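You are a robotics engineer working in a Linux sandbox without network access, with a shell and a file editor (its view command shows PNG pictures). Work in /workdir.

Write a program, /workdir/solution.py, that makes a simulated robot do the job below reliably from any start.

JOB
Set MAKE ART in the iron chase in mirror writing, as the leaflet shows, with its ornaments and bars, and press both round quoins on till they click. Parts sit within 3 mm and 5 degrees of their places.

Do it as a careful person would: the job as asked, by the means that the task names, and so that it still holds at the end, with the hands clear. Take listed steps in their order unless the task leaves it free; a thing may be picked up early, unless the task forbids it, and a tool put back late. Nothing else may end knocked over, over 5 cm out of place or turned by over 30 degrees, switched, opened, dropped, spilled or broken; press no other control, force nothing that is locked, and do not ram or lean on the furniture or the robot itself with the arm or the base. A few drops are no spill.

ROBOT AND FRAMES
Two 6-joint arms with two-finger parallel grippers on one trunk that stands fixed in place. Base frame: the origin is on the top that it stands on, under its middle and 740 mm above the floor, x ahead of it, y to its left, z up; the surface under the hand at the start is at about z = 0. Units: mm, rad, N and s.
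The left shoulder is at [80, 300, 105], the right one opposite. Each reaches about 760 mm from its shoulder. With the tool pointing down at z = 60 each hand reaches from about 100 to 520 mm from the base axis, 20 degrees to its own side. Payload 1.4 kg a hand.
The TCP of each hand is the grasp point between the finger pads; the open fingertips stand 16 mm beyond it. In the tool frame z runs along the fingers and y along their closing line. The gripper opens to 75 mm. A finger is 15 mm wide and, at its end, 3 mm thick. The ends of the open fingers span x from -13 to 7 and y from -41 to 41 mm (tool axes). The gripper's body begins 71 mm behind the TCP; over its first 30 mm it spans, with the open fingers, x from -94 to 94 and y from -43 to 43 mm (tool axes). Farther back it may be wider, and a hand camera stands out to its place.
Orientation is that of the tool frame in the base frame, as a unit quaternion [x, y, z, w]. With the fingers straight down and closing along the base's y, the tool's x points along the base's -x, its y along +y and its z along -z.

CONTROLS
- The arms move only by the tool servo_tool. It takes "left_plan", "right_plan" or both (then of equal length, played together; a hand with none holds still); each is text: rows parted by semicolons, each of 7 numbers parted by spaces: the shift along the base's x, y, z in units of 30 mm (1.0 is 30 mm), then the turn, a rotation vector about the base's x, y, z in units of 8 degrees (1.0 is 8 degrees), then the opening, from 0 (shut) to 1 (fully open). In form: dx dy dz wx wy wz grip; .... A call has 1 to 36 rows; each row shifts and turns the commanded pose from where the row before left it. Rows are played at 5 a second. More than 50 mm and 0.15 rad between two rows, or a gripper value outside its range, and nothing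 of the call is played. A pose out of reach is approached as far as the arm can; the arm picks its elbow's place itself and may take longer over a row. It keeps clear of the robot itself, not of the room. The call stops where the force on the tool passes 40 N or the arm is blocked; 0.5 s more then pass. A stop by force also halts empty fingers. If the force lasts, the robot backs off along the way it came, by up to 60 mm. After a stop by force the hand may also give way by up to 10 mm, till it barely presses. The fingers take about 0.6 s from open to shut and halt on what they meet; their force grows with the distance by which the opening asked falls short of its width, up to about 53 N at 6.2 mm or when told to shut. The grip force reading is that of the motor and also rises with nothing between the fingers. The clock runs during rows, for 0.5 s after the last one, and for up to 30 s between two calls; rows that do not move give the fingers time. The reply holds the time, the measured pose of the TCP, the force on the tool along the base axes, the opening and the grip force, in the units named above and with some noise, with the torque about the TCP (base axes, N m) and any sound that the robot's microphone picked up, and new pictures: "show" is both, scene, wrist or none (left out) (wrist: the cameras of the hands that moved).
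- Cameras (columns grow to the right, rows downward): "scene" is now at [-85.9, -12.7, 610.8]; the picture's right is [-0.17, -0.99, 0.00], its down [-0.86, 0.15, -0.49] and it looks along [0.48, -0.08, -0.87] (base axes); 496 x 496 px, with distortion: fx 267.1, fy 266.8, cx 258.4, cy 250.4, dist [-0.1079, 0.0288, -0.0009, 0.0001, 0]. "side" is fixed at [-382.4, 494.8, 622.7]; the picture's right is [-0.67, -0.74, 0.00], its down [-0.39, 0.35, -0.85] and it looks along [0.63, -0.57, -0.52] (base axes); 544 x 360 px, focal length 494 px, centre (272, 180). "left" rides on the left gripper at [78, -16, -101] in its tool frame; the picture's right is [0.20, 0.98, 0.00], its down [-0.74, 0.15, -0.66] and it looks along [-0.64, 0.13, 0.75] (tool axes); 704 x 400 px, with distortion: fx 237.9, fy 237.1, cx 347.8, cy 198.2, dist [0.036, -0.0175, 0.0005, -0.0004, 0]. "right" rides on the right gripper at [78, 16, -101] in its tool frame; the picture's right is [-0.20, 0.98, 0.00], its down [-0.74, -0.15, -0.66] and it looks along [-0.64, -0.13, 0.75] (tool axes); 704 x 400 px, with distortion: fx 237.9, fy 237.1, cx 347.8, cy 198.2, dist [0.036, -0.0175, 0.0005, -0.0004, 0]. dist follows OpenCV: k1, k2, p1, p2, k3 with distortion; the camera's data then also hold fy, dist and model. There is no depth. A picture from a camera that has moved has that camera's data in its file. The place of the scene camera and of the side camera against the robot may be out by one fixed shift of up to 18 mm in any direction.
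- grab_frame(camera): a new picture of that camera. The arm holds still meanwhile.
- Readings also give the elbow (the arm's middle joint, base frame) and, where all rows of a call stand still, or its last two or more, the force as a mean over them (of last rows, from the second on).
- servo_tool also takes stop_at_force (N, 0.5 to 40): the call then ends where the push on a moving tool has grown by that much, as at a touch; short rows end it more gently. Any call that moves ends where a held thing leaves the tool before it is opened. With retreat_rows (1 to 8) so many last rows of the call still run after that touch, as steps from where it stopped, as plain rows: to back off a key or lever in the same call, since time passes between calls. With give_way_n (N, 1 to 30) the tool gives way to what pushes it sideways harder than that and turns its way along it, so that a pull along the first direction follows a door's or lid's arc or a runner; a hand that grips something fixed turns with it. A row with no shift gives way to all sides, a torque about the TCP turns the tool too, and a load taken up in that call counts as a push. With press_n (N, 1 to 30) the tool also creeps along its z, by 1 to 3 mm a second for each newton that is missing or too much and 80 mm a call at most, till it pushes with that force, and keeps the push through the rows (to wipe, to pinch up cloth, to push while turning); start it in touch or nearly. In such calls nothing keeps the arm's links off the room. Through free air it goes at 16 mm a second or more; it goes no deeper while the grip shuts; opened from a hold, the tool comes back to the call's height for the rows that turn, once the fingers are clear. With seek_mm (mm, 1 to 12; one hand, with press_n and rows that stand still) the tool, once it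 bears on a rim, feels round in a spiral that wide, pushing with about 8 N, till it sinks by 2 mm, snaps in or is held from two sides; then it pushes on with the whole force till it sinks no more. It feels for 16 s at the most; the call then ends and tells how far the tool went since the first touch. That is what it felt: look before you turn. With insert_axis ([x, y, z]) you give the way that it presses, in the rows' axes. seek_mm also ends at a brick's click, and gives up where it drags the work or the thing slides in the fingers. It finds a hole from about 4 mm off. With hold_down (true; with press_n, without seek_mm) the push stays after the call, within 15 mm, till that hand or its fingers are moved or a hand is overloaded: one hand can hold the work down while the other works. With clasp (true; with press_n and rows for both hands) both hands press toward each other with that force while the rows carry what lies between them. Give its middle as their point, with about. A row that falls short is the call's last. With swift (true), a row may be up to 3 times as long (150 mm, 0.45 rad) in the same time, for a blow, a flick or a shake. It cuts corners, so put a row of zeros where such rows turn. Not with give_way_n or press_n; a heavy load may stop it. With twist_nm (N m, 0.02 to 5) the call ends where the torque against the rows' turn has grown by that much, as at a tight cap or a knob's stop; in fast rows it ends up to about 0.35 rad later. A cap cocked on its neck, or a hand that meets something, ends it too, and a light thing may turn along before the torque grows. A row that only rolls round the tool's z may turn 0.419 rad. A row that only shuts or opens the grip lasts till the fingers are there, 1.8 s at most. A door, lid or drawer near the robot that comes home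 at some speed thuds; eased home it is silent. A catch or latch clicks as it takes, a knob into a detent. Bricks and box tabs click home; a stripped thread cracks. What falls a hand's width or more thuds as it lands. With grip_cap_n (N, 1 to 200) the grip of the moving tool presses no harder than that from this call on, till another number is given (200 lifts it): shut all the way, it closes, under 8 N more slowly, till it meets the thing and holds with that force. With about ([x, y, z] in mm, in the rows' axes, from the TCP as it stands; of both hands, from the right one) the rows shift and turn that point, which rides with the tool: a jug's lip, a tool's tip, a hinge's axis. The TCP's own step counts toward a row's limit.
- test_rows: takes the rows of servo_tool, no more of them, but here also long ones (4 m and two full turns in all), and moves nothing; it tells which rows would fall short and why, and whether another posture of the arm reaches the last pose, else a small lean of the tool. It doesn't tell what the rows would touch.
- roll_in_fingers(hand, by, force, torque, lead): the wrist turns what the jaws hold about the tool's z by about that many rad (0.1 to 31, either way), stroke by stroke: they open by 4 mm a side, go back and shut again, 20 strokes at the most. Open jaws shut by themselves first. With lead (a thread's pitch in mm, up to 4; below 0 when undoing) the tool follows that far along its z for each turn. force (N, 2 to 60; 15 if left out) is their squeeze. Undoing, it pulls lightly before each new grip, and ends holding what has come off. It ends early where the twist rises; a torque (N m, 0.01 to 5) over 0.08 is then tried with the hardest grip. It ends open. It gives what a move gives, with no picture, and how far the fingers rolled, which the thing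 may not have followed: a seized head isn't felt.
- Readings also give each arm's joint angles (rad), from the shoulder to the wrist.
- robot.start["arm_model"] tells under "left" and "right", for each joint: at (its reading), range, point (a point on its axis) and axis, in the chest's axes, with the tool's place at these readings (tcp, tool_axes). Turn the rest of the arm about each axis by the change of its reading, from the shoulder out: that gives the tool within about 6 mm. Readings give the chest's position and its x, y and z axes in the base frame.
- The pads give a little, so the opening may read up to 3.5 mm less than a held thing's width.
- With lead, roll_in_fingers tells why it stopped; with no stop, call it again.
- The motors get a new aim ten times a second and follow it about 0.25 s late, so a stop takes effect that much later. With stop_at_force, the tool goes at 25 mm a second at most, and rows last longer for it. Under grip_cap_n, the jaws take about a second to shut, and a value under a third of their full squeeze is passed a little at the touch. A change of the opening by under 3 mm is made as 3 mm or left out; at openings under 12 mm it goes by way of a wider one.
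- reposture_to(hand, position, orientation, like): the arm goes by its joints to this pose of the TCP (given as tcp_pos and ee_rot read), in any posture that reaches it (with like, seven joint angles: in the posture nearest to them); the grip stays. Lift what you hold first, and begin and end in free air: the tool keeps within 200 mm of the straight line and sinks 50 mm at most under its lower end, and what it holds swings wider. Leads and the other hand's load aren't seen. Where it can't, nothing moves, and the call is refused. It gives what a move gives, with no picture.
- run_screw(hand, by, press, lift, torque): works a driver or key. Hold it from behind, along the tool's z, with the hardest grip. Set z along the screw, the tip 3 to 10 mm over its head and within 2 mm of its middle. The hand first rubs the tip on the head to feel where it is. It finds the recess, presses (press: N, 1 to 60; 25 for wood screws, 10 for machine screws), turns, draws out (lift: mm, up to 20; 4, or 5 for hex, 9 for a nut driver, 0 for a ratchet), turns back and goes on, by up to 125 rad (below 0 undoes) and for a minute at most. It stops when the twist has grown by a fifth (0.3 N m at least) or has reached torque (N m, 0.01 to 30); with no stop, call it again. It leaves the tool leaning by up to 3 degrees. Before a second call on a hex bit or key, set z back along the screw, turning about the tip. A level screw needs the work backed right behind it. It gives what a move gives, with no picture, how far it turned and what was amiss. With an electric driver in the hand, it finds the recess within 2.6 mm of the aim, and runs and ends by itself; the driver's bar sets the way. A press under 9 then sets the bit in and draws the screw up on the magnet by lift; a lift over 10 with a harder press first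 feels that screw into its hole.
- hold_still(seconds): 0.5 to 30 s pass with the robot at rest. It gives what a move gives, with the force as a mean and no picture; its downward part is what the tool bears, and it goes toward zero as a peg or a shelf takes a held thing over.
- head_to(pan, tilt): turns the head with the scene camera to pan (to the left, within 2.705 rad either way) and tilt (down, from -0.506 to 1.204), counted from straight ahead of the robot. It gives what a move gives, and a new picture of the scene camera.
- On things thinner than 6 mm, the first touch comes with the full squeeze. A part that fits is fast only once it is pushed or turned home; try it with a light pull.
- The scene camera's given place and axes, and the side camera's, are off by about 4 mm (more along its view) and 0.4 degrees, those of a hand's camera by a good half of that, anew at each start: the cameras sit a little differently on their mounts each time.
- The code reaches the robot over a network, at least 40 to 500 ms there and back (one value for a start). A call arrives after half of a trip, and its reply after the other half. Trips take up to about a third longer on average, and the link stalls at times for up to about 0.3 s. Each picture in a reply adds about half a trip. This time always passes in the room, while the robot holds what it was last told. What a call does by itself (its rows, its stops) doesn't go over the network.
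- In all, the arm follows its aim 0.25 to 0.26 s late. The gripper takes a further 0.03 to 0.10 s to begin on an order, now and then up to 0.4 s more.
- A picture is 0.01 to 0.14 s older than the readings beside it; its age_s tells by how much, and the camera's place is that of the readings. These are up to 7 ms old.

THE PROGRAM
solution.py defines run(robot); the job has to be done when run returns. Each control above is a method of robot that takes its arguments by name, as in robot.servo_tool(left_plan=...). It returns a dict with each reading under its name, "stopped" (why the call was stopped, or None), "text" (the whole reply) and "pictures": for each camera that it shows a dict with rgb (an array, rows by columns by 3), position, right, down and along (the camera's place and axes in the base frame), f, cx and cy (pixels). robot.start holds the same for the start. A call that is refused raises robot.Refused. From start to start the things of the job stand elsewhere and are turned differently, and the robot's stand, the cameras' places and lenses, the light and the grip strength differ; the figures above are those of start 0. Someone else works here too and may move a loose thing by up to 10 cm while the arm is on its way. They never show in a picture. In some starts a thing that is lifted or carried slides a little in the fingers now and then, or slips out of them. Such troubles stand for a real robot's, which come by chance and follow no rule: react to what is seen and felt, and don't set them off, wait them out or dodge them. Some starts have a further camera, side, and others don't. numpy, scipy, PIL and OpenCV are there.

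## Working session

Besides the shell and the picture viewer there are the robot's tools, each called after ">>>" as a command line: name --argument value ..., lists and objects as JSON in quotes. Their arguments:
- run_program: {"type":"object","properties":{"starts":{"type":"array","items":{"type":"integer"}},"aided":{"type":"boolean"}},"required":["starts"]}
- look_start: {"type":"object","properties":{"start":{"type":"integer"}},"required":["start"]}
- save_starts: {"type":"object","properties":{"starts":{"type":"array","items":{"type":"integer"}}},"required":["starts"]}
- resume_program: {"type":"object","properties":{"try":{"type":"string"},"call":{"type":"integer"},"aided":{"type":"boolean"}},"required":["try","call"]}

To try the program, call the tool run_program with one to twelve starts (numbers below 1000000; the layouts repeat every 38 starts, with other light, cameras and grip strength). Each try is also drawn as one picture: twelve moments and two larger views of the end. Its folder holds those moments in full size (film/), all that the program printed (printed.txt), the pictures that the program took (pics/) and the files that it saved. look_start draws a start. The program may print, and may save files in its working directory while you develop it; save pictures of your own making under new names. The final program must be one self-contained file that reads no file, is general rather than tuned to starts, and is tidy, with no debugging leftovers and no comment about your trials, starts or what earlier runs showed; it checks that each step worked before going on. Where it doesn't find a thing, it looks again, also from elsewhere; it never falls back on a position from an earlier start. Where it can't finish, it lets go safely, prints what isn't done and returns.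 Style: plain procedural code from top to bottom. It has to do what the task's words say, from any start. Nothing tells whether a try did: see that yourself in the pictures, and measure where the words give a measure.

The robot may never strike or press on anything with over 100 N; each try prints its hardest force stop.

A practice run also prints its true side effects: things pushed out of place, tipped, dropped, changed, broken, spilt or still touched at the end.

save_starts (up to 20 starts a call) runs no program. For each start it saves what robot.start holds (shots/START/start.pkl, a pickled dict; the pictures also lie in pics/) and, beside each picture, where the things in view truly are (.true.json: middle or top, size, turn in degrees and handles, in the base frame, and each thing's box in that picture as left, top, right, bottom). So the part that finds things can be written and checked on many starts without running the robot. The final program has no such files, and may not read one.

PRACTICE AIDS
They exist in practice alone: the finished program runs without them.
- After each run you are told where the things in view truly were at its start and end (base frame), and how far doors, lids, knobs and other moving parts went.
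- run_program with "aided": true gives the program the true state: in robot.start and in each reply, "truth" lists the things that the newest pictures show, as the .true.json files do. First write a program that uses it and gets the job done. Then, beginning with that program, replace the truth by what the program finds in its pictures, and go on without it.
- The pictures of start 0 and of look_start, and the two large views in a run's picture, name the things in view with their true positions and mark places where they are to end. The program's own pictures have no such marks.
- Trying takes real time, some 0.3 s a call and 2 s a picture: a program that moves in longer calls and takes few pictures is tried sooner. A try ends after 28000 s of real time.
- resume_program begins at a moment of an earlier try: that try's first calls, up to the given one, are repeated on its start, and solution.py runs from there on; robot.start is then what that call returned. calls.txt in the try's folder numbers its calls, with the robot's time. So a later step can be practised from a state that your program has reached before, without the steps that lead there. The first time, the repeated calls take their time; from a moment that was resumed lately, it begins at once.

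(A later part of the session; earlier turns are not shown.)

```bash
cd /workdir && sed -n 1521,1960p solution.py
```

```text
def go_over(job, arm, goal, height=HOVER):
    rise(job, arm)
    if not travel(job, arm, raised(goal, height)):
        arm.troubles.append(ik(arm.hand, goal))
        raise Setback('the %s hand did not get through' % arm.hand)


def let_go(job, arm, opening):
    """Opens the fingers, which also ends a push, and lifts the hand off."""
    part, arm.load = arm.load, None
    part.held = False
    set_opening(job, arm, opening)
    rise(job, arm, 38)


def pick(job, part, plan):
    """Grips a part, lifts it and measures how it sits between the fingers."""
    arm, grip = use(job, plan.arm.hand), plan.grip
    arm.troubles.append(ik(arm.hand, part.pose @ grip.pose))
    rise(job, arm)
    set_opening(job, arm, plan.opening)
    go_over(job, arm, part.pose @ grip.pose)
    for within in (4., 2., 2.):
        before = part.pose
        view = look(job, arm)
        if not see_loose(job, view, part, within):
            lose(job, part, before)
        if part.kind == 'quoin':
            part.pose = part.pose @ flat(0, 0, yaw_of(inv(part.pose) @ before))
        goal = part.pose @ grip.pose
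        if miss(job, arm, goal)[0] < 8:
            break
        settle(job, arm, raised(goal, HOVER), 3., 5.)
    if part.kind in GLYPHS and not in_chase(job, part.pose[:3, 3]):
        arm.levels.append(part.pose[:3, 3])
    note_parts(job, view, part)
    if room_on_way_down(goal, balls_of(arm), obstacles(job, arm, goal[:3, 3], part)) < -1:
        raise Setback('something lies beside the %s' % part.kind)
    if settle(job, arm, above(arm, goal, 20), 1.5, 4.) or miss(job, arm, goal)[0] < 4:
        settle(job, arm, goal, 1.5)
    if np.abs(miss(job, arm, goal)).max() > 5:
        job.lost_at = part.pose[:3, 3]
        raise Setback('the fingers met something beside the %s' % part.kind)
    off = twist_between(goal, tool_pose(job, arm)) * (1, 0, 1, 0, 1, 0)
    part.in_hand, part.width = inv(nudged(grip.pose, off)), grip.width
    set_opening(job, arm, 0)
    if abs(arm.opening + 1.5 - grip.width) > 3.5:
        set_opening(job, arm, plan.opening)
        lose(job, part, part.pose, 'the fingers did not close on the %s')
    arm.load, part.held, arm.troubles = part, True, arm.troubles[:-1]
    rise(job, arm)
    see_held(job, look(job, arm), part)


def lay_down(job, arm, spot):
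    """Lays what the hand holds on the table."""
    part, spot = arm.load, raised(spot, level_at(job, arm, spot[:3, 3]))
    go_over(job, arm, spot @ inv(part.in_hand))
    view = look(job, arm)
    see_held(job, view, part)
    note_parts(job, view)
    goal = spot @ inv(part.in_hand)
    if clearance([goal], balls_of(arm), obstacles(job, arm)) < 1:
        raise Setback('something lies where the %s was to go' % part.kind)
    settle(job, arm, above(arm, goal, 12), 3., 4.)
    creep(job, arm, raised(goal, -5))
    part.pose, part.relayed = levelled(tool_pose(job, arm) @ part.in_hand), True
    let_go(job, arm, part.width + 16)


def put_aside(job, arm):
    """Lays what the hand holds on the nearest free spot of the table."""
    part, spots = arm.load, free_spots(job, arm.load)
    if len(spots):
        goals = spots @ inv(part.in_hand)
        costs = strain(job, arm, goals) + np.linalg.norm(goals[:, :3, 3] - tool_pose(job, arm)[:3, 3], axis=1) / 200
        for k in np.argsort(costs)[:min(200, np.isfinite(costs).sum())]:
            if room_on_way_down(goals[k], hand_balls(arm.hand, part.width + 16), obstacles(job, arm)) > 6:
                return lay_down(job, arm, spots[k])
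    raise GiveUp('there is no room to lay the %s down' % part.kind)


def aim_at(job, arm, seat):
    """Looks at the chase and at what the hand holds. Gives the tool's pose with the part at that seat."""
    view = look(job, arm)
    keep_chase(job, view)
    see_held(job, view, arm.load)
    return job.chase @ seat @ inv(arm.load.in_hand)


def set_in(job, arm, seat):
    """Lowers a block or bar into the chase short of its seat, and slides it there as far as the fingers allow.
    A bar is not slid lengthwise, as its far end may be high enough to ride onto the wall."""
    part = arm.load
    drop, _ = drop_for(job, arm, part, part.in_hand, part.width, seat)
    go_over(job, arm, job.chase @ drop @ inv(part.in_hand))
    for _ in range(3):
        settle(job, arm, above(arm, aim_at(job, arm, drop), 25), 3., 4.)
        goal = aim_at(job, arm, drop)
        if settle(job, arm, above(arm, goal, 25), 1., 5.) and settle(job, arm, above(arm, goal, 1), 2., 2.):
            break
        rise(job, arm)
    else:
        arm.troubles.append(ik(arm.hand, goal))
        raise Setback('the %s does not go down into the chase' % part.kind)
    short = (seat - drop)[:3, 3] * (np.arange(3) != LENGTHWISE.get(part.kind))
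    balls, boxes = hand_balls(arm.hand, part.width + 3), obstacles(job, arm, goal[:3, 3])
    for way in np.array([(1, 1, 0), (1, 0, 0), (0, 1, 0), (0, 0, 0)]) * (short > 0):
        end = job.chase @ shift(*(way * (short + 2))) @ drop @ inv(part.in_hand)
        if clearance([end], balls, boxes) > .8:
            break
    for over, height in ((4, 1), (2, -3)) if way.any() else ((0, -3),):
        glide(job, arm, job.chase @ shift(*(way * (short + over) + (0, 0, height))) @ drop @ inv(part.in_hand), 4)
    part.seat = shift(*(way * short)) @ drop
    let_go(job, arm, part.width + 4)


def measure(job, part):
    """Measures a part in the chase. One that doesn't lie flat there is looked for anew."""
    arm, good_views = job.arms[job.hand], 0
    set_opening(job, arm, 75)
    for attempt, within in enumerate((2.5, 4., 6., 6.)):
        point = pose_of(job, part)[:3, 3]
        view = look_at(job, arm, point, height=70, turn=attempt - 2) if attempt or arm.parked else look(job, arm)
        if view is not None and see_chase(job, view):
            good_views += 1
            if see_seated(job, view, part, within):
                return
        chase_may_have_moved(job, 3.)
    if good_views:
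        lose(job, part, pose_of(job, part))
    job.chase_lost = True
    raise Setback('lost sight of the chase')


def unseat(job, part):
    """Counts a part in the chase as loose again, so that it is picked up anew."""
    part.pose, part.seat, part.place, part.pushes = pose_of(job, part), None, None, []
    raise Setback('the %s is not in its place' % part.kind)


def push(job, part, axis, gap):
    """Pushes a part with the shut fingers along the chase's x (0) or y (1) till it bears.
    Tells whether there was room to try."""
    plan, way = plan_push(job, part, axis, gap), np.eye(3)[axis]
    if plan is None:
        return False
    arm, pose, back = plan
    behind = shift(*(way * -back)) @ pose
    rise(job, use(job, arm.hand))
    arm.asked = 0.
    arm.troubles.append(ik(arm.hand, job.chase @ behind))
    go_over(job, arm, job.chase @ behind, 26)
    keep_chase(job, look(job, arm))
    if settle(job, arm, above(arm, job.chase @ behind, 17), 1.2, 4.) and settle(job, arm, job.chase @ behind, 2.):
        glide(job, arm, job.chase @ shift(*(way * (gap + 2))) @ pose, 4)
        bear(job, arm, TIP, 2.5 * job.chase[:3, axis])
        glide(job, arm, job.chase @ shift(*(way * (gap - 1 - back))) @ pose)
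        part.seat, part.pushes = shift(*(way * gap)) @ part.seat, part.pushes + [axis]
        arm.troubles.pop()
    rise(job, arm, 38)
    chase_may_have_moved(job, 1.)
    return True


def offset_of(part):
    """How far a part is short of its place along the chase's x and y, and how far it is turned."""
    seat = seat_of(part.place)
    skew = wrap(yaw_of(inv(seat) @ part.seat), 2 * np.pi / len(turns_of(part.kind)))
    return seat[:2, 3] - part.seat[:2, 3], 0. if part.kind == 'quoin' else skew


def tighten(job, part):
    """Pushes a part till it lies against its neighbours. A bar is pushed at least once each way, first lengthwise.
    What little play can't be pushed out is left to the pushes on the parts that follow."""
    for attempt in range(8):
        measure(job, part)
        gaps, skew = offset_of(part)
        play = gaps + abs(skew) * np.abs(part.seat[1::-1, :2]) @ SIZE[part.kind][:2] / 4
        urge = play + 3 * (abs(skew) > .06)
        if part.kind in LENGTHWISE:
            urge += [(axis not in part.pushes) * (30 if axis == LENGTHWISE[part.kind] else 3) for axis in (0, 1)]
        axes = [axis for axis in np.argsort(-urge) if urge[axis] > min(1.1 + .3 * attempt, 2.2) and attempt < 7]
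        if not any(push(job, part, axis, max(0., gaps[axis])) for axis in axes):
            break
    if play.max() > 6 or gaps.min() < -3 or abs(skew) > .15:
        unseat(job, part)
    part.seat, part.done = seat_of(part.place) if play.max() < 2.2 else part.seat, True


# ---------------------------------------------------------------- locking the form

# Where a quoin is aimed, try by try: toward its bar and along it.
AIMS = ((-.5, 0), (-.5, 0), (-1.3, 0), (-.5, 0), (-.5, 1.3), (-.5, -1.3), (.5, 0), (-.5, 0), (-2, 1.5), (-2, -1.5),
        (-.5, 0), (-.5, 0))
ENTRY = PIN_TOP - FLOOR - 2   # how high over its seat a quoin begins to take the pin


def line_up(job, arm, over):
    """Holds a quoin so that a turn of the shoulder alone takes it to a pose in the chase."""
    settle(job, arm, above(arm, aim_at(job, arm, over), 11), 3., 3.)
    for _ in range(4):
        slacken(job, arm)
        goal = aim_at(job, arm, over)
        for turns in range(4):
            here = true_joints(job, arm)
            if turns == 3 or np.abs(fine_joints(arm.hand, here, goal) - here)[WRIST[:2]].max() < .003:
                break
            creep(job, arm, goal, WRIST, ease_off=False)
        if turns == 0:
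            break
    return goal


def press_held(job, arm, seat):
    """Presses the held quoin down harder and harder while it is seen to be on its pin.
    Tells whether it is, and where it lies from its seat along the chase's axes."""
    for force, height in ((8, ENTRY), (26, ENTRY - 2.5), (33, ENTRY - 2.5)):
        aim_at(job, arm, seat)
        off = (inv(job.chase) @ tool_pose(job, arm) @ arm.load.in_hand - seat)[:3, 3]
        if not job.clicked and (off[2] > height or np.linalg.norm(off[:2]) > 4):
            return False, off
        if not job.clicked:
            bear(job, arm, arm.load.in_hand[:3, 3], (0, 0, -force))
        if job.clicked:
            break
    return True, off


def set_quoin(job, arm, seat):
    """Lowers a quoin, now here and now there, till it goes onto its pin, and presses it on."""
    part, job.clicked, drift = arm.load, False, np.zeros(2)
    bar, to_bar = ('side bar', np.eye(2)) if seat[0, 3] < -50 else ('long bar', np.eye(2)[::-1])
    go_over(job, arm, job.chase @ seat @ inv(part.in_hand))
    for aim in AIMS @ to_bar:
        goal = line_up(job, arm, shift(*(aim - drift), ENTRY) @ seat)
        creep(job, arm, raised(goal, -ENTRY - 3), SHOULDER)
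        on_pin, off = press_held(job, arm, seat)
        if on_pin:
            let_go(job, arm, part.width + 10)
            part.seat, part.done = seat, job.clicked
            return
        drift = np.clip(drift + .5 * np.clip(off[:2] - aim, -3, 3), -3, 3)
        creep(job, arm, raised(goal, 11), SHOULDER)
    beside = max((other for other in job.parts if other.kind == bar and other.done), key=lambda other: other.place)
    beside.done, beside.pushes = False, [LENGTHWISE[bar]]
    arm.troubles.append(ik(arm.hand, goal))
    raise Setback('the quoin does not go onto its pin')


def press_quoin(job, part):
    """Presses with the shut fingers on top of a quoin that hasn't clicked yet."""
    measure(job, part)
    if np.linalg.norm(offset_of(part)[0]) > 4:
        unseat(job, part)
    job.clicked, part.seat = False, seat_of(part.place)
    top = apply(job.chase @ part.seat, (0, 0, SIZE['quoin'][2]))
    ways = [(3 * lean ** 2 + .1 * (arm.hand != job.hand) + strain(job, arm, [pose])[0], arm, pose)
            for arm in job.arms.values() for lean in (0, .2, .4, -.2) for yaw in np.arange(12) * np.pi / 6
            for pose in [tool(top, yaw, lean) @ shift(-2, 0, -16)]]
    for _, arm, pose in sorted(ways, key=lambda way: way[0])[:20]:
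        rise(job, use(job, arm.hand))
        arm.asked = 0.
        if can_work_at(job, arm, pose, 45):
            break
    over = inv(job.chase) @ pose
    arm.troubles.append(ik(arm.hand, pose))
    go_over(job, arm, pose, 20)
    keep_chase(job, look(job, arm))
    settle(job, arm, above(arm, job.chase @ over, 12), 1.5)
    creep(job, arm, job.chase @ raised(over, -4))
    for force in (33, 45):
        if not job.clicked:
            bear(job, arm, (2, 0, 16), (0, 0, -force))
    rise(job, arm)
    part.done = job.clicked
    if not part.done:
        raise Setback('the quoin does not click')


# ---------------------------------------------------------------- the job

def get_bearings(job):
    """Folds the arms in, finds the leaflet and the chase, and learns the arms' errors."""
    if not find_leaflet(job, [scene_view(job, job.robot.start)]):
        for arm in job.arms.values():
            glide(job, arm, folded(arm, arm.q[0]), 20)
        survey(job, find_leaflet)
    for arm in job.arms.values():
        park(job, arm)
        find_mount(job, arm)
    views = survey(job, lambda job, views: find_chase(job, views) and find_leaflet(job, views))
    sights = [(view, job.chase) for view in views]
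    for hand in sorted(HANDS, key=lambda hand: -np.linalg.norm(BASE[hand] - job.chase[:3, 3])):
        sights += calibrate(job, hand)
    signs = [pin_signs(view, chase) for view, chase in sights]
    if sum(signs) < 0:
        job.belief[CHASE] += (0, 0, np.pi)
        job.chase = job.chase @ flat(0, 0, np.pi)
    for view in views:
        view.pose = camera_pose(view, job.belief)
    find_leaflet(job, views)


def choose(job, number):
    """The part for a place, with the cheapest plan for it that the robot allows."""
    kind = PLACES[number][0]
    for stir in [6.] * 10 + [3.] * 10 + [1.] * 10:
        plans = [(part, plan_for(job, part, seat_of(number))) for part in loose_parts(job, kind)]
        if not any(plan for _, plan in plans):
            break
        part, plan = min(((part, plan) for part, plan in plans if plan), key=lambda pair: pair[1].cost)
        arm, end = use(job, plan.arm.hand), job.chase @ plan.seat if plan.spot is None else plan.spot
        force = 33 if kind == 'quoin' and plan.spot is None else 3
        rise(job, arm)
        if can_work_at(job, arm, part.pose @ plan.grip.pose, 1, stir) and \
                can_work_at(job, arm, end @ plan.grip.pose, force, stir):
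            return part, plan
    if not loose_parts(job, kind):
        raise GiveUp('no %s is to be seen' % kind)
    lose(job, loose_parts(job, kind)[0], loose_parts(job, kind)[0].pose, 'found no way to take the %s')


def fetch(job, number):
    """Takes a part to the place with that number, or on the table to where a second grip can."""
    kind = PLACES[number][0]
    for turn in (0, .9, -.9):
        if not loose_parts(job, kind):
            search_table(job, turn)
    part, plan = choose(job, number)
    pick(job, part, plan)
    if plan.spot is not None:
        lay_down(job, plan.arm, plan.spot)
    else:
        (set_quoin if kind == 'quoin' else set_in)(job, plan.arm, plan.seat)
        part.place = number


def recover(job):
    """Frees the hand and looks where the trouble was."""
    arm = job.arms[job.hand]
    rise(job, arm)
    if job.chase_lost:
        find_chase_again(job)
    if arm.load is not None:
        put_aside(job, arm)
    set_opening(job, arm, 75)
    if job.lost_at is not None:
        view, job.lost_at = look_at(job, arm, job.lost_at), None
        if view is not None:
            note_parts(job, view)


def check_form(job):
    """Looks at the locked form from several sides. A part that is off its place counts as not done."""
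    arm, seated = job.arms[job.hand], [part for part in job.parts if part.done and part.kind != 'quoin']
    offsets = {part.place: [] for part in seated}
    set_opening(job, arm, 75)
    for x, y, turn in ((-20, 20, -.8), (20, 20, .8), (-40, 0, .8), (40, 0, -.8)):
        view = look_at(job, arm, apply(job.chase, (x, y, 0)), height=95, turn=turn, ahead=.5)
        chase_may_have_moved(job, 3.)
        if view is not None and see_chase(job, view):
            for part in seated:
                there = see_seated(job, view, part, 1.5)
                if there is not None:
                    offsets[part.place].append(np.hstack(offset_of(part)) if there else np.full(3, np.inf))
                part.seat = seat_of(part.place)
    for part in seated:
        if len(offsets[part.place]) > 1:
            x, y, skew = np.percentile(np.abs(offsets[part.place]), 50, axis=0, method='lower')
            part.done = np.hypot(x, y) < 2.7 and skew < .08


def open_places(job):
    filled = [part.place for part in job.parts if part.done]
    return [number for number in range(len(PLACES)) if number not in filled]


def next_step(job):
    """Works on the first open place in the leaflet's order."""
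    number = open_places(job)[0]
    part = next((part for part in job.parts if part.place == number), None)
    if part is None:
        fetch(job, number)
    elif part.kind == 'quoin':
        press_quoin(job, part)
    else:
        tighten(job, part)


def set_form(job):
    """Fills the places and checks the form; after a setback it looks anew and goes on."""
    setbacks, shaken = 0, False
    while open_places(job):
        try:
            (recover if shaken else next_step)(job)
            shaken = False
            if not open_places(job):
                check_form(job)
                setbacks += 8
        except (Setback, job.robot.Refused) as trouble:
            print('Trying again:', trouble)
            setbacks, shaken = setbacks + 1, True
        if setbacks > 24 and open_places(job):
            raise GiveUp('too many setbacks')


def stand_back(job):
    """Lays down what is still held, and takes the hands away."""
    for arm in sorted(job.arms.values(), key=lambda arm: arm.hand != job.hand):
        for step in (put_aside, park) if arm.load is not None else (park,):
            try:
                step(job, arm)
            except (Setback, GiveUp, job.robot.Refused) as trouble:
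                print('While clearing the hands:', trouble)
                if arm.load is not None:
                    glide(job, arm, raised(tool_pose(job, arm), -lowest(tool_pose(job, arm), balls_of(arm))))
                    let_go(job, arm, arm.load.width + 10)


def new_job(robot):
    return Record(robot=robot, arms={hand: new_arm(hand, robot.start) for hand in HANDS}, hand='left',
                  belief=np.zeros(21), doubt=np.diag(FIRST_DOUBT ** 2), chase=np.eye(4), parts=[], furniture=[],
                  tins=[], bare=np.zeros(GROUND.shape[:2], bool), lost_at=None, chase_lost=False, clicked=False)


def run(robot):
    job = new_job(robot)
    try:
        get_bearings(job)
        set_form(job)
    except (GiveUp, robot.Refused) as trouble:
        print('Stopped:', trouble)
    stand_back(job)
    for number in open_places(job):
        print('Not done: the %s of place %d' % (PLACES[number][0], number + 1))
    if not open_places(job):
        print('The form is set and both quoins have clicked.')
```

```bash
cd /workdir && ls runs/035_start51 | head -30; cat dev/sum.py; awk 'length>120' solution.py
```

```text
calls.txt
data.pkl
film
film.png
npics.txt
pics
printed.txt
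solution.py
state_0073.pkl
state_0141.pkl
state_0165.pkl
state_0207.pkl
state_0229.pkl
state_0256.pkl
state_0276.pkl
state_0307.pkl
state_0340.pkl
state_0380.pkl
state_0421.pkl
state_0456.pkl
state_0502.pkl
state_0545.pkl
state_0567.pkl
state_0604.pkl
state_0624.pkl
state_0657.pkl
state_0701.pkl
state_0726.pkl
state_0765.pkl
state_0805.pkl
import re,glob,sys,collections
for d in sorted(glob.glob(f'/workdir/runs/{sys.argv[1]}_*'),key=lambda d:int(d.split('start')[1])):
    try: t=open(d+'/trace.txt').read()
    except OSError: print(d.split('_')[-1],open(d+'/printed.txt').read()[-300:]);continue
    last=re.findall(r'^\[(\d+) (\d+)s\]',t,re.M)[-1]
    sb=collections.Counter(re.findall(r'SETBACK (.*)',t))
    pecks=[s.count('] peck') for s in t.split('PLAN quoin')[1:]]
    j=re.findall(r'JUDGE (.*)',t)
    print(d.split('_')[-1],last,'picks',t.count('PLAN'),'pecks',pecks,'barred',t.count('BARRED'),'cannot',t.count('CANNOT'),'blocked',t.count('BLOCKED'),'uns',t.count('UNSETTLED'),'stops',len(re.findall('stopped in|out of reach',t)),'thud',t.count('thud'),dict(sb),j[0][:200] if j else '')
        poses.append(flat(*point[:2], outward + turn + other) @ shift(-eye[0] - eye[2] * np.tan(lean + angle), 0, 0) @ pose)
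    job.furniture = [box(pose @ LEAFLET, (-218, -10, -200), (218, 320, 6)), box(pose, (-2000, 205, 0), (2000, 900, 900))]
                part is without or part.seat is not None or part.merit >= merit and part.kind != kind for part in twins):
```

>>> run_program --starts '[2000,2001,2002,2003,2004,2005,2006,2007,2008,2009,2010,2011]'

```text
start 2000: the program ran to its end; ended at 1285 s after 835 calls; force stops 0; side effects: none; picture: runs/036_start2000/film.png
truly, at the start (base frame, mm): iron chase middle [295.0, -111.0, 8.0], turned -99.0 degrees; letter m block middle [472.0, 214.0, 12.0], turned -161.0 degrees; letter a block middle [466.0, -81.0, 12.0], turned 2.0 degrees; letter k block middle [108.0, 140.0, 12.0], turned -1.0 degrees; letter e block middle [386.0, 55.0, 12.0], turned 110.0 degrees; diamond ornament block middle [206.0, 235.0, 12.0], turned -113.0 degrees; letter a block middle [223.0, 134.0, 12.0], turned -118.0 degrees; letter r block middle [471.0, 133.0, 12.0], turned 105.0 degrees; letter t block middle [95.0, -140.0, 12.0], turned 137.0 degrees; tree ornament block middle [272.0, 45.0, 12.0], turned 94.0 degrees; long spacing bar middle [170.0, -311.0, 7.0], turned -106.0 degrees; long spacing bar middle [457.0, -269.0, 7.0], turned -81.0 degrees; side bar middle [333.0, -418.0, 7.0], turned 29.0 degrees; round quoin middle [455.0, -459.0, 10.0], turned 113.0 degrees; round quoin middle [294.0, -323.0, 10.0], turned 75.0 degrees; ink tin middle [684.0, 320.0, 28.0], turned 0.0 degrees
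truly, at the end (base frame, mm): iron chase middle [295.0, -111.0, 8.0], turned -99.0 degrees; letter m block middle [332.0, -186.0, 17.0], turned -99.0 degrees; letter a block middle [280.0, -161.0, 17.0], turned -99.0 degrees; letter k block middle [344.0, -117.0, 17.0], turned -99.0 degrees; letter e block middle [348.0, -87.0, 17.0], turned -99.0 degrees; diamond ornament block middle [276.0, -188.0, 17.0], turned 81.0 degrees; letter a block middle [338.0, -150.0, 17.0], turned -99.0 degrees; letter r block middle [285.0, -129.0, 17.0], turned -99.0 degrees; letter t block middle [290.0, -98.0, 17.0], turned -99.0 degrees; tree ornament block middle [294.0, -74.0, 17.0], turned -99.0 degrees; long spacing bar middle [257.0, -125.0, 12.0], turned -99.0 degrees; long spacing bar middle [312.0, -135.0, 12.0], turned -99.0 degrees; side bar middle [318.0, -59.0, 12.0], turned -10.0 degrees; round quoin middle [236.0, -122.0, 15.0], turned 22.0 degrees; round quoin middle [321.0, -39.0, 15.0], turned -165.0 degrees
The form is set and both quoins have clicked.

start 2001: the program ran to its end; ended at 1280 s after 732 calls; force stops 0; side effects: none; picture: runs/036_start2001/film.png
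truly, at the start (base frame, mm): iron chase middle [299.0, 10.0, 8.0], turned -90.0 degrees; letter m block middle [169.0, 238.0, 12.0], turned -165.0 degrees; letter a block middle [280.0, 416.0, 12.0], turned -43.0 degrees; letter k block middle [281.0, 252.0, 12.0], turned 156.0 degrees; letter e block middle [162.0, 86.0, 12.0], turned 92.0 degrees; diamond ornament block middle [260.0, 346.0, 12.0], turned 12.0 degrees; letter a block middle [378.0, 176.0, 12.0], turned -42.0 degrees; letter r block middle [408.0, 298.0, 12.0], turned 100.0 degrees; tree ornament block middle [451.0, 20.0, 12.0], turned -99.0 degrees; long spacing bar middle [162.0, -175.0, 7.0], turned 130.0 degrees; long spacing bar middle [269.0, -219.0, 7.0], turned -89.0 degrees; side bar middle [328.0, -272.0, 7.0], turned -57.0 degrees; round quoin middle [404.0, -194.0, 10.0], turned 105.0 degrees; round quoin middle [479.0, -273.0, 10.0], turned -129.0 degrees; ink tin middle [649.0, 370.0, 28.0], turned 0.0 degrees; ink tin middle [634.0, 470.0, 28.0], turned 0.0 degrees
truly, at the end (base frame, mm): iron chase middle [299.0, 10.0, 8.0], turned -90.0 degrees; letter m block middle [348.0, -59.0, 17.0], turned -90.0 degrees; letter a block middle [348.0, -22.0, 17.0], turned -90.0 degrees; letter k block middle [348.0, 12.0, 17.0], turned -90.0 degrees; letter e block middle [348.0, 42.0, 17.0], turned -90.0 degrees; diamond ornament block middle [292.0, -69.0, 17.0], turned -90.0 degrees; letter a block middle [292.0, -42.0, 17.0], turned -90.0 degrees; letter r block middle [292.0, -9.0, 17.0], turned -90.0 degrees; letter t block middle [292.0, 22.0, 17.0], turned -90.0 degrees; tree ornament block middle [292.0, 47.0, 17.0], turned -90.0 degrees; long spacing bar middle [320.0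, -11.0, 12.0], turned 90.0 degrees; long spacing bar middle [264.0, -11.0, 12.0], turned -90.0 degrees; side bar middle [313.0, 65.0, 12.0], turned -1.0 degrees; round quoin middle [313.0, 85.0, 15.0], turned 87.0 degrees; round quoin middle [242.0, -10.0, 15.0], turned 122.0 degrees; ink tin middle [634.0, 470.0, 28.0], turned 0.0 degrees
The form is set and both quoins have clicked.

start 2002: the program ran to its end; ended at 1204 s after 722 calls; force stops 0; side effects: none; picture: runs/036_start2002/film.png
truly, at the start (base frame, mm): iron chase middle [349.0, -40.0, 8.0], turned -90.0 degrees; letter m block middle [486.0, -157.0, 12.0], turned -140.0 degrees; letter a block middle [372.0, 306.0, 12.0], turned -52.0 degrees; letter k block middle [249.0, 183.0, 12.0], turned -101.0 degrees; letter e block middle [312.0, 400.0, 12.0], turned -143.0 degrees; diamond ornament block middle [111.0, 172.0, 12.0], turned 179.0 degrees; letter a block middle [405.0, 206.0, 12.0], turned -80.0 degrees; letter r block middle [247.0, 98.0, 12.0], turned 83.0 degrees; letter t block middle [147.0, -13.0, 12.0], turned -4.0 degrees; tree ornament block middle [500.0, 313.0, 12.0], turned 11.0 degrees; long spacing bar middle [337.0, -426.0, 7.0], turned -18.0 degrees; long spacing bar middle [163.0, -82.0, 7.0], turned 161.0 degrees; side bar middle [287.0, -275.0, 7.0], turned 122.0 degrees; round quoin middle [495.0, -284.0, 10.0], turned -58.0 degrees; round quoin middle [270.0, -183.0, 10.0], turned 55.0 degrees; ink tin middle [699.0, 320.0, 28.0], turned 0.0 degrees
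truly, at the end (base frame, mm): iron chase middle [349.0, -40.0, 8.0], turned -90.0 degrees; letter m block middle [398.0, -109.0, 17.0], turned -90.0 degrees; letter a block middle [398.0, -72.0, 17.0], turned -90.0 degrees; letter k block middle [398.0, -38.0, 17.0], turned -90.0 degrees; letter e block middle [398.0, -8.0, 17.0], turned -90.0 degrees; diamond ornament block middle [342.0, -119.0, 17.0], turned 90.0 degrees; letter a block middle [342.0, -92.0, 17.0], turned -90.0 degrees; letter r block middle [342.0, -59.0, 17.0], turned -90.0 degrees; letter t block middle [342.0, -28.0, 17.0], turned -90.0 degrees; tree ornament block middle [342.0, -3.0, 17.0], turned -90.0 degrees; long spacing bar middle [314.0, -61.0, 12.0], turned 90.0 degrees; long spacing bar middle [370.0, -61.0, 12.0], turned 90.0 degrees; side bar middle [363.0, 14.0, 12.0], turned 180.0 degrees; round quoin middle [292.0, -60.0, 15.0], turned 31.0 degrees; round quoin middle [363.0, 35.0, 15.0], turned 15.0 degrees
Trying again: something lies beside the M
The form is set and both quoins have clicked.

start 2003: the program ran to its end; ended at 1620 s after 882 calls; force stops 0; side effects: none; picture: runs/036_start2003/film.png
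truly, at the start (base frame, mm): iron chase middle [267.0, -120.0, 8.0], turned -3.0 degrees; letter m block middle [386.0, 74.0, 12.0], turned -106.0 degrees; letter a block middle [475.0, -55.0, 12.0], turned 44.0 degrees; letter k block middle [370.0, 204.0, 12.0], turned 147.0 degrees; letter e block middle [464.0, 253.0, 12.0], turned -163.0 degrees; diamond ornament block middle [101.0, 68.0, 12.0], turned 20.0 degrees; letter a block middle [303.0, 125.0, 12.0], turned -58.0 degrees; letter r block middle [117.0, -50.0, 12.0], turned -134.0 degrees; letter t block middle [507.0, 176.0, 12.0], turned -15.0 degrees; tree ornament block middle [180.0, 71.0, 12.0], turned -90.0 degrees; long spacing bar middle [223.0, -419.0, 7.0], turned 104.0 degrees; long spacing bar middle [322.0, -367.0, 7.0], turned -117.0 degrees; side bar middle [403.0, -275.0, 7.0], turned 5.0 degrees; round quoin middle [224.0, -265.0, 10.0], turned -17.0 degrees; round quoin middle [467.0, -419.0, 10.0], turned 154.0 degrees; ink tin middle [684.0, 320.0, 28.0], turned 0.0 degrees
truly, at the end (base frame, mm): iron chase middle [268.0, -120.0, 8.0], turned -3.0 degrees; letter m block middle [339.0, -75.0, 17.0], turned -3.0 degrees; letter a block middle [319.0, -130.0, 17.0], turned -3.0 degrees; letter k block middle [269.0, -71.0, 17.0], turned -3.0 degrees; letter e block middle [238.0, -69.0, 17.0], turned -3.0 degrees; diamond ornament block middle [346.0, -131.0, 17.0], turned -3.0 degrees; letter a block middle [302.0, -73.0, 17.0], turned -3.0 degrees; letter r block middle [286.0, -128.0, 17.0], turned -3.0 degrees; letter t block middle [255.0, -126.0, 17.0], turned -3.0 degrees; tree ornament block middle [231.0, -125.0, 17.0], turned -3.0 degrees; long spacing bar middle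 [286.0, -156.0, 12.0], turned 177.0 degrees; long spacing bar middle [289.0, -100.0, 12.0], turned 177.0 degrees; side bar middle [214.0, -102.0, 12.0], turned 86.0 degrees; round quoin middle [193.0, -102.0, 15.0], turned 11.0 degrees; round quoin middle [285.0, -177.0, 15.0], turned 178.0 degrees
The form is set and both quoins have clicked.

start 2004: the program ran to its end; ended at 1286 s after 780 calls; force stops 0; side effects: none; picture: runs/036_start2004/film.png
truly, at the start (base frame, mm): iron chase middle [346.0, 14.0, 8.0], turned -175.0 degrees; letter m block middle [489.0, 280.0, 12.0], turned 74.0 degrees; letter a block middle [147.0, 292.0, 12.0], turned 124.0 degrees; letter k block middle [335.0, -123.0, 12.0], turned -143.0 degrees; letter e block middle [396.0, 205.0, 12.0], turned -20.0 degrees; diamond ornament block middle [79.0, 29.0, 12.0], turned -7.0 degrees; letter a block middle [293.0, 259.0, 12.0], turned -15.0 degrees; letter r block middle [184.0, 96.0, 12.0], turned -7.0 degrees; letter t block middle [342.0, 405.0, 12.0], turned -1.0 degrees; tree ornament block middle [294.0, 184.0, 12.0], turned 0.0 degrees; long spacing bar middle [167.0, -161.0, 7.0], turned -96.0 degrees; long spacing bar middle [408.0, -402.0, 7.0], turned 3.0 degrees; side bar middle [509.0, -247.0, 7.0], turned 147.0 degrees; round quoin middle [419.0, -207.0, 10.0], turned -177.0 degrees; round quoin middle [490.0, -33.0, 10.0], turned 126.0 degrees; ink tin middle [699.0, 320.0, 28.0], turned 0.0 degrees
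truly, at the end (base frame, mm): iron chase middle [344.0, 44.0, 8.0], turned -176.0 degrees; letter m block middle [280.0, -10.0, 17.0], turned -176.0 degrees; letter a block middle [292.0, 47.0, 17.0], turned -175.0 degrees; letter k block middle [350.0, -5.0, 17.0], turned -175.0 degrees; letter e block middle [381.0, -2.0, 17.0], turned -175.0 degrees; diamond ornament block middle [265.0, 45.0, 17.0], turned 5.0 degrees; letter a block middle [317.0, -7.0, 17.0], turned -175.0 degrees; letter r block middle [325.0, 50.0, 17.0], turned -175.0 degrees; letter t block middle [356.0, 52.0, 17.0], turned -175.0 degrees; tree ornament block middle [380.0, 54.0, 17.0], turned -175.0 degrees; long spacing bar middle [322.0, 78.0, 12.0], turned 5.0 degrees; long spacing bar middle [326.0, 22.0, 12.0], turned 5.0 degrees; side bar middle [400.0, 34.0, 12.0], turned -86.0 degrees; round quoin middle [320.0, 99.0, 15.0], turned -177.0 degrees; round quoin middle [421.0, 36.0, 15.0], turned 61.0 degrees
The form is set and both quoins have clicked.

start 2005: the program ran to its end; ended at 1512 s after 840 calls; force stops 0; side effects: none; picture: runs/036_start2005/film.png
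truly, at the start (base frame, mm): iron chase middle [305.0, -94.0, 8.0], turned -90.0 degrees; letter m block middle [79.0, -126.0, 12.0], turned -57.0 degrees; letter a block middle [372.0, 67.0, 12.0], turned 160.0 degrees; letter k block middle [129.0, -42.0, 12.0], turned -70.0 degrees; letter e block middle [153.0, 311.0, 12.0], turned -16.0 degrees; diamond ornament block middle [257.0, 78.0, 12.0], turned 173.0 degrees; letter a block middle [368.0, 184.0, 12.0], turned -75.0 degrees; letter r block middle [133.0, 168.0, 12.0], turned -86.0 degrees; letter t block middle [318.0, 325.0, 12.0], turned 75.0 degrees; tree ornament block middle [294.0, 221.0, 12.0], turned -31.0 degrees; long spacing bar middle [405.0, -225.0, 7.0], turned 5.0 degrees; long spacing bar middle [173.0, -339.0, 7.0], turned -76.0 degrees; side bar middle [362.0, -291.0, 7.0], turned -152.0 degrees; round quoin middle [163.0, -176.0, 10.0], turned -60.0 degrees; round quoin middle [310.0, -449.0, 10.0], turned 150.0 degrees; ink tin middle [634.0, 370.0, 28.0], turned 0.0 degrees
truly, at the end (base frame, mm): iron chase middle [306.0, -94.0, 8.0], turned -90.0 degrees; letter m block middle [354.0, -163.0, 17.0], turned -90.0 degrees; letter a block middle [354.0, -126.0, 17.0], turned -90.0 degrees; letter k block middle [354.0, -92.0, 17.0], turned -90.0 degrees; letter e block middle [354.0, -62.0, 17.0], turned -90.0 degrees; diamond ornament block middle [298.0, -173.0, 17.0], turned 90.0 degrees; letter a block middle [298.0, -146.0, 17.0], turned -90.0 degrees; letter r block middle [298.0, -113.0, 17.0], turned -90.0 degrees; letter t block middle [298.0, -82.0, 17.0], turned -90.0 degrees; tree ornament block middle [298.0, -57.0, 17.0], turned -90.0 degrees; long spacing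 bar middle [326.0, -115.0, 12.0], turned 90.0 degrees; long spacing bar middle [270.0, -114.0, 12.0], turned 90.0 degrees; side bar middle [320.0, -39.0, 12.0], turned 179.0 degrees; round quoin middle [319.0, -19.0, 15.0], turned 10.0 degrees; round quoin middle [249.0, -115.0, 15.0], turned -140.0 degrees; ink tin middle [634.0, 370.0, 28.0], turned 0.0 degrees
Trying again: lost sight of the T
The form is set and both quoins have clicked.

start 2006: the program ran to its end; ended at 1349 s after 743 calls; force stops 0; side effects: none; picture: runs/036_start2006/film.png
truly, at the start (base frame, mm): iron chase middle [367.0, 66.0, 8.0], turned -91.0 degrees; letter m block middle [346.0, 521.0, 12.0], turned 154.0 degrees; letter a block middle [147.0, 399.0, 12.0], turned -105.0 degrees; letter k block middle [193.0, 28.0, 12.0], turned -65.0 degrees; letter e block middle [487.0, 501.0, 12.0], turned 63.0 degrees; diamond ornament block middle [216.0, 123.0, 12.0], turned 169.0 degrees; letter a block middle [362.0, 336.0, 12.0], turned 102.0 degrees; letter r block middle [493.0, -17.0, 12.0], turned 131.0 degrees; letter t block middle [225.0, 203.0, 12.0], turned 27.0 degrees; tree ornament block middle [455.0, 311.0, 12.0], turned -141.0 degrees; long spacing bar middle [447.0, -105.0, 7.0], turned -26.0 degrees; long spacing bar middle [249.0, -95.0, 7.0], turned 94.0 degrees; side bar middle [407.0, -284.0, 7.0], turned 41.0 degrees; round quoin middle [345.0, -140.0, 10.0], turned -78.0 degrees; round quoin middle [422.0, -193.0, 10.0], turned 48.0 degrees; ink tin middle [699.0, 420.0, 28.0], turned 0.0 degrees
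truly, at the end (base frame, mm): iron chase middle [367.0, 66.0, 8.0], turned -91.0 degrees; letter m block middle [415.0, -3.0, 17.0], turned -91.0 degrees; letter a block middle [359.0, 14.0, 17.0], turned -91.0 degrees; letter k block middle [416.0, 67.0, 17.0], turned -91.0 degrees; letter e block middle [416.0, 98.0, 17.0], turned -91.0 degrees; diamond ornament block middle [359.0, -13.0, 17.0], turned -91.0 degrees; letter a block middle [415.0, 34.0, 17.0], turned -91.0 degrees; letter r block middle [359.0, 47.0, 17.0], turned -91.0 degrees; letter t block middle [360.0, 78.0, 17.0], turned -91.0 degrees; tree ornament block middle [360.0, 103.0, 17.0], turned -91.0 degrees; long spacing bar middle [331.0, 46.0, 12.0], turned 89.0 degrees; long spacing bar middle [387.0, 45.0, 12.0], turned 89.0 degrees; side bar middle [382.0, 120.0, 12.0], turned -1.0 degrees; round quoin middle [381.0, 141.0, 15.0], turned -114.0 degrees; round quoin middle [310.0, 46.0, 15.0], turned -19.0 degrees
The form is set and both quoins have clicked.

start 2007: the program ran to its end; ended at 1689 s after 811 calls; force stops 0; side effects: none; picture: runs/036_start2007/film.png
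truly, at the start (base frame, mm): iron chase middle [377.0, -141.0, 8.0], turned 88.0 degrees; letter m block middle [182.0, 8.0, 12.0], turned -131.0 degrees; letter a block middle [212.0, 118.0, 12.0], turned -128.0 degrees; letter k block middle [487.0, 89.0, 12.0], turned -117.0 degrees; letter e block middle [249.0, 48.0, 12.0], turned -9.0 degrees; diamond ornament block middle [421.0, 74.0, 12.0], turned -176.0 degrees; letter a block middle [366.0, 211.0, 12.0], turned 113.0 degrees; letter r block middle [450.0, 178.0, 12.0], turned -43.0 degrees; letter t block middle [198.0, -167.0, 12.0], turned -171.0 degrees; tree ornament block middle [400.0, 273.0, 12.0], turned 86.0 degrees; long spacing bar middle [317.0, -348.0, 7.0], turned -166.0 degrees; long spacing bar middle [274.0, -466.0, 7.0], turned -12.0 degrees; side bar middle [466.0, -358.0, 7.0], turned -171.0 degrees; round quoin middle [258.0, -151.0, 10.0], turned -173.0 degrees; round quoin middle [508.0, -293.0, 10.0], turned 164.0 degrees; ink tin middle [684.0, 320.0, 28.0], turned 0.0 degrees
truly, at the end (base frame, mm): iron chase middle [377.0, -140.0, 8.0], turned 88.0 degrees; letter m block middle [330.0, -70.0, 17.0], turned 88.0 degrees; letter a block middle [329.0, -107.0, 17.0], turned 88.0 degrees; letter k block middle [328.0, -141.0, 17.0], turned 88.0 degrees; letter e block middle [327.0, -171.0, 17.0], turned 88.0 degrees; diamond ornament block middle [386.0, -62.0, 17.0], turned 88.0 degrees; letter a block middle [385.0, -88.0, 17.0], turned 88.0 degrees; letter r block middle [384.0, -121.0, 17.0], turned 88.0 degrees; letter t block middle [383.0, -153.0, 17.0], turned 88.0 degrees; tree ornament block middle [383.0, -177.0, 17.0], turned 88.0 degrees; long spacing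 bar middle [412.0, -121.0, 12.0], turned -92.0 degrees; long spacing bar middle [356.0, -119.0, 12.0], turned 88.0 degrees; side bar middle [360.0, -194.0, 12.0], turned 178.0 degrees; round quoin middle [360.0, -215.0, 15.0], turned -163.0 degrees; round quoin middle [434.0, -122.0, 15.0], turned 155.0 degrees
The form is set and both quoins have clicked.

start 2008: the program ran to its end; ended at 1451 s after 777 calls; force stops 0; side effects: none; picture: runs/036_start2008/film.png
truly, at the start (base frame, mm): iron chase middle [338.0, 57.0, 8.0], turned -132.0 degrees; letter m block middle [529.0, 88.0, 12.0], turned 118.0 degrees; letter a block middle [418.0, 416.0, 12.0], turned 72.0 degrees; letter k block middle [477.0, 11.0, 12.0], turned 102.0 degrees; letter e block middle [628.0, 197.0, 12.0], turned 148.0 degrees; diamond ornament block middle [264.0, 181.0, 12.0], turned -62.0 degrees; letter a block middle [505.0, 257.0, 12.0], turned -61.0 degrees; letter r block middle [664.0, 271.0, 12.0], turned -179.0 degrees; letter t block middle [376.0, 507.0, 12.0], turned 122.0 degrees; tree ornament block middle [413.0, 214.0, 12.0], turned -37.0 degrees; long spacing bar middle [117.0, 71.0, 7.0], turned 44.0 degrees; long spacing bar middle [241.0, 274.0, 7.0], turned -110.0 degrees; side bar middle [168.0, -179.0, 7.0], turned 75.0 degrees; round quoin middle [251.0, -82.0, 10.0], turned 86.0 degrees; round quoin middle [402.0, -75.0, 10.0], turned 92.0 degrees; leaflet middle [511.0, -175.0, 133.0], turned -131.0 degrees
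truly, at the end (base frame, mm): iron chase middle [338.0, 57.0, 8.0], turned -132.0 degrees; letter m block middle [328.0, -27.0, 17.0], turned -132.0 degrees; letter a block middle [353.0, 1.0, 17.0], turned -132.0 degrees; letter k block middle [375.0, 25.0, 17.0], turned -132.0 degrees; letter e block middle [396.0, 48.0, 17.0], turned -132.0 degrees; diamond ornament block middle [280.0, 3.0, 17.0], turned 48.0 degrees; letter a block middle [298.0, 23.0, 17.0], turned -132.0 degrees; letter r block middle [320.0, 47.0, 17.0], turned -132.0 degrees; letter t block middle [341.0, 70.0, 17.0], turned -132.0 degrees; tree ornament block middle [357.0, 89.0, 17.0], turned -132.0 degrees; long spacing bar middle [298.0, 65.0, 12.0], turned 48.0 degrees; long spacing bar middle [340.0, 28.0, 12.0], turned 48.0 degrees; side bar middle [385.0, 88.0, 12.0], turned 137.0 degrees; round quoin middle [399.0, 104.0, 15.0], turned 106.0 degrees; round quoin middle [282.0, 80.0, 15.0], turned -77.0 degrees; leaflet middle [510.0, -175.0, 133.0], turned -130.0 degrees
The form is set and both quoins have clicked.

start 2009: the program ran to its end; ended at 1641 s after 796 calls; force stops 0; side effects: none; picture: runs/036_start2009/film.png
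truly, at the start (base frame, mm): iron chase middle [349.0, -140.0, 8.0], turned -90.0 degrees; letter m block middle [257.0, 2.0, 12.0], turned 84.0 degrees; letter a block middle [480.0, 131.0, 12.0], turned -97.0 degrees; letter k block middle [397.0, 245.0, 12.0], turned -37.0 degrees; letter e block middle [222.0, -181.0, 12.0], turned 6.0 degrees; diamond ornament block middle [255.0, 193.0, 12.0], turned 29.0 degrees; letter a block middle [409.0, 65.0, 12.0], turned -70.0 degrees; letter r block middle [485.0, -120.0, 12.0], turned 58.0 degrees; letter t block middle [342.0, 83.0, 12.0], turned 90.0 degrees; tree ornament block middle [264.0, 123.0, 12.0], turned -164.0 degrees; long spacing bar middle [123.0, -78.0, 7.0], turned 22.0 degrees; long spacing bar middle [388.0, -363.0, 7.0], turned 86.0 degrees; side bar middle [284.0, -463.0, 7.0], turned 41.0 degrees; round quoin middle [236.0, -253.0, 10.0], turned 91.0 degrees; round quoin middle [206.0, -360.0, 10.0], turned -146.0 degrees; leaflet middle [642.0, -195.0, 133.0], turned -93.0 degrees
truly, at the end (base frame, mm): iron chase middle [349.0, -140.0, 8.0], turned -90.0 degrees; letter m block middle [398.0, -209.0, 17.0], turned -90.0 degrees; letter a block middle [342.0, -192.0, 17.0], turned -90.0 degrees; letter k block middle [398.0, -138.0, 17.0], turned -90.0 degrees; letter e block middle [398.0, -108.0, 17.0], turned -90.0 degrees; diamond ornament block middle [342.0, -219.0, 17.0], turned -90.0 degrees; letter a block middle [398.0, -172.0, 17.0], turned -90.0 degrees; letter r block middle [342.0, -159.0, 17.0], turned -90.0 degrees; letter t block middle [342.0, -128.0, 17.0], turned -90.0 degrees; tree ornament block middle [341.0, -103.0, 17.0], turned -90.0 degrees; long spacing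 bar middle [314.0, -160.0, 12.0], turned 90.0 degrees; long spacing bar middle [370.0, -161.0, 12.0], turned -90.0 degrees; side bar middle [364.0, -85.0, 12.0], turned -1.0 degrees; round quoin middle [363.0, -65.0, 15.0], turned 100.0 degrees; round quoin middle [292.0, -160.0, 15.0], turned 165.0 degrees
The form is set and both quoins have clicked.

start 2010: the program ran to its end; ended at 1733 s after 797 calls; force stops 0; side effects: none; picture: runs/036_start2010/film.png
truly, at the start (base frame, mm): iron chase middle [357.0, 154.0, 8.0], turned -88.0 degrees; letter m block middle [254.0, 342.0, 12.0], turned -9.0 degrees; letter a block middle [498.0, 63.0, 12.0], turned 58.0 degrees; letter k block middle [174.0, 592.0, 12.0], turned -135.0 degrees; letter e block middle [288.0, 488.0, 12.0], turned -38.0 degrees; diamond ornament block middle [441.0, 404.0, 12.0], turned 107.0 degrees; letter a block middle [158.0, 215.0, 12.0], turned 129.0 degrees; letter r block middle [521.0, 444.0, 12.0], turned 101.0 degrees; letter t block middle [508.0, 521.0, 12.0], turned -87.0 degrees; tree ornament block middle [403.0, 341.0, 12.0], turned 143.0 degrees; long spacing bar middle [470.0, -153.0, 7.0], turned -85.0 degrees; long spacing bar middle [118.0, 137.0, 7.0], turned 21.0 degrees; side bar middle [405.0, -135.0, 7.0], turned 77.0 degrees; round quoin middle [190.0, 42.0, 10.0], turned 59.0 degrees; round quoin middle [300.0, -11.0, 10.0], turned -5.0 degrees; leaflet middle [657.0, 109.0, 133.0], turned -89.0 degrees
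truly, at the end (base frame, mm): iron chase middle [357.0, 153.0, 8.0], turned -88.0 degrees; letter m block middle [408.0, 86.0, 17.0], turned -88.0 degrees; letter a block middle [407.0, 123.0, 17.0], turned -88.0 degrees; letter k block middle [406.0, 157.0, 17.0], turned -88.0 degrees; letter e block middle [405.0, 188.0, 17.0], turned -88.0 degrees; diamond ornament block middle [353.0, 74.0, 17.0], turned -88.0 degrees; letter a block middle [352.0, 101.0, 17.0], turned -88.0 degrees; letter r block middle [351.0, 134.0, 17.0], turned -88.0 degrees; letter t block middle [350.0, 165.0, 17.0], turned -88.0 degrees; tree ornament block middle [349.0, 190.0, 17.0], turned -88.0 degrees; long spacing bar middle [323.0, 132.0, 12.0], turned -88.0 degrees; long spacing bar middle [379.0, 134.0, 12.0], turned -88.0 degrees; side bar middle [370.0, 209.0, 12.0], turned -179.0 degrees; round quoin middle [369.0, 229.0, 15.0], turned 116.0 degrees; round quoin middle [301.0, 131.0, 15.0], turned -47.0 degrees
Trying again: lost sight of the E
The form is set and both quoins have clicked.

start 2011: the program ran to its end; ended at 1309 s after 695 calls; force stops 0; side effects: none; picture: runs/036_start2011/film.png
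truly, at the start (base frame, mm): iron chase middle [347.0, -2.0, 8.0], turned -87.0 degrees; letter m block middle [236.0, 170.0, 12.0], turned 24.0 degrees; letter a block middle [520.0, 245.0, 12.0], turned -1.0 degrees; letter k block middle [358.0, 182.0, 12.0], turned -27.0 degrees; letter e block middle [448.0, 193.0, 12.0], turned 31.0 degrees; diamond ornament block middle [113.0, -54.0, 12.0], turned -114.0 degrees; letter a block middle [374.0, 380.0, 12.0], turned 60.0 degrees; letter r block middle [500.0, 72.0, 12.0], turned -123.0 degrees; letter t block middle [343.0, 300.0, 12.0], turned 18.0 degrees; tree ornament block middle [187.0, -22.0, 12.0], turned 67.0 degrees; long spacing bar middle [198.0, -285.0, 7.0], turned -125.0 degrees; long spacing bar middle [348.0, -311.0, 7.0], turned -36.0 degrees; side bar middle [462.0, -245.0, 7.0], turned 93.0 degrees; round quoin middle [117.0, -118.0, 10.0], turned 5.0 degrees; round quoin middle [335.0, -202.0, 10.0], turned 10.0 degrees; ink tin middle [699.0, 320.0, 28.0], turned 0.0 degrees
truly, at the end (base frame, mm): iron chase middle [347.0, -2.0, 8.0], turned -87.0 degrees; letter m block middle [400.0, -68.0, 17.0], turned -87.0 degrees; letter a block middle [343.0, -55.0, 17.0], turned -87.0 degrees; letter k block middle [396.0, 2.0, 17.0], turned -87.0 degrees; letter e block middle [394.0, 33.0, 17.0], turned -87.0 degrees; diamond ornament block middle [345.0, -81.0, 17.0], turned -87.0 degrees; letter a block middle [398.0, -31.0, 17.0], turned -87.0 degrees; letter r block middle [341.0, -22.0, 17.0], turned -87.0 degrees; letter t block middle [340.0, 9.0, 17.0], turned -87.0 degrees; tree ornament block middle [338.0, 34.0, 17.0], turned -87.0 degrees; long spacing bar middle [313.0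, -25.0, 12.0], turned -87.0 degrees; long spacing bar middle [369.0, -21.0, 12.0], turned 93.0 degrees; side bar middle [358.0, 53.0, 12.0], turned -177.0 degrees; round quoin middle [357.0, 74.0, 15.0], turned 110.0 degrees; round quoin middle [292.0, -25.0, 15.0], turned -96.0 degrees
The form is set and both quoins have clicked.
```

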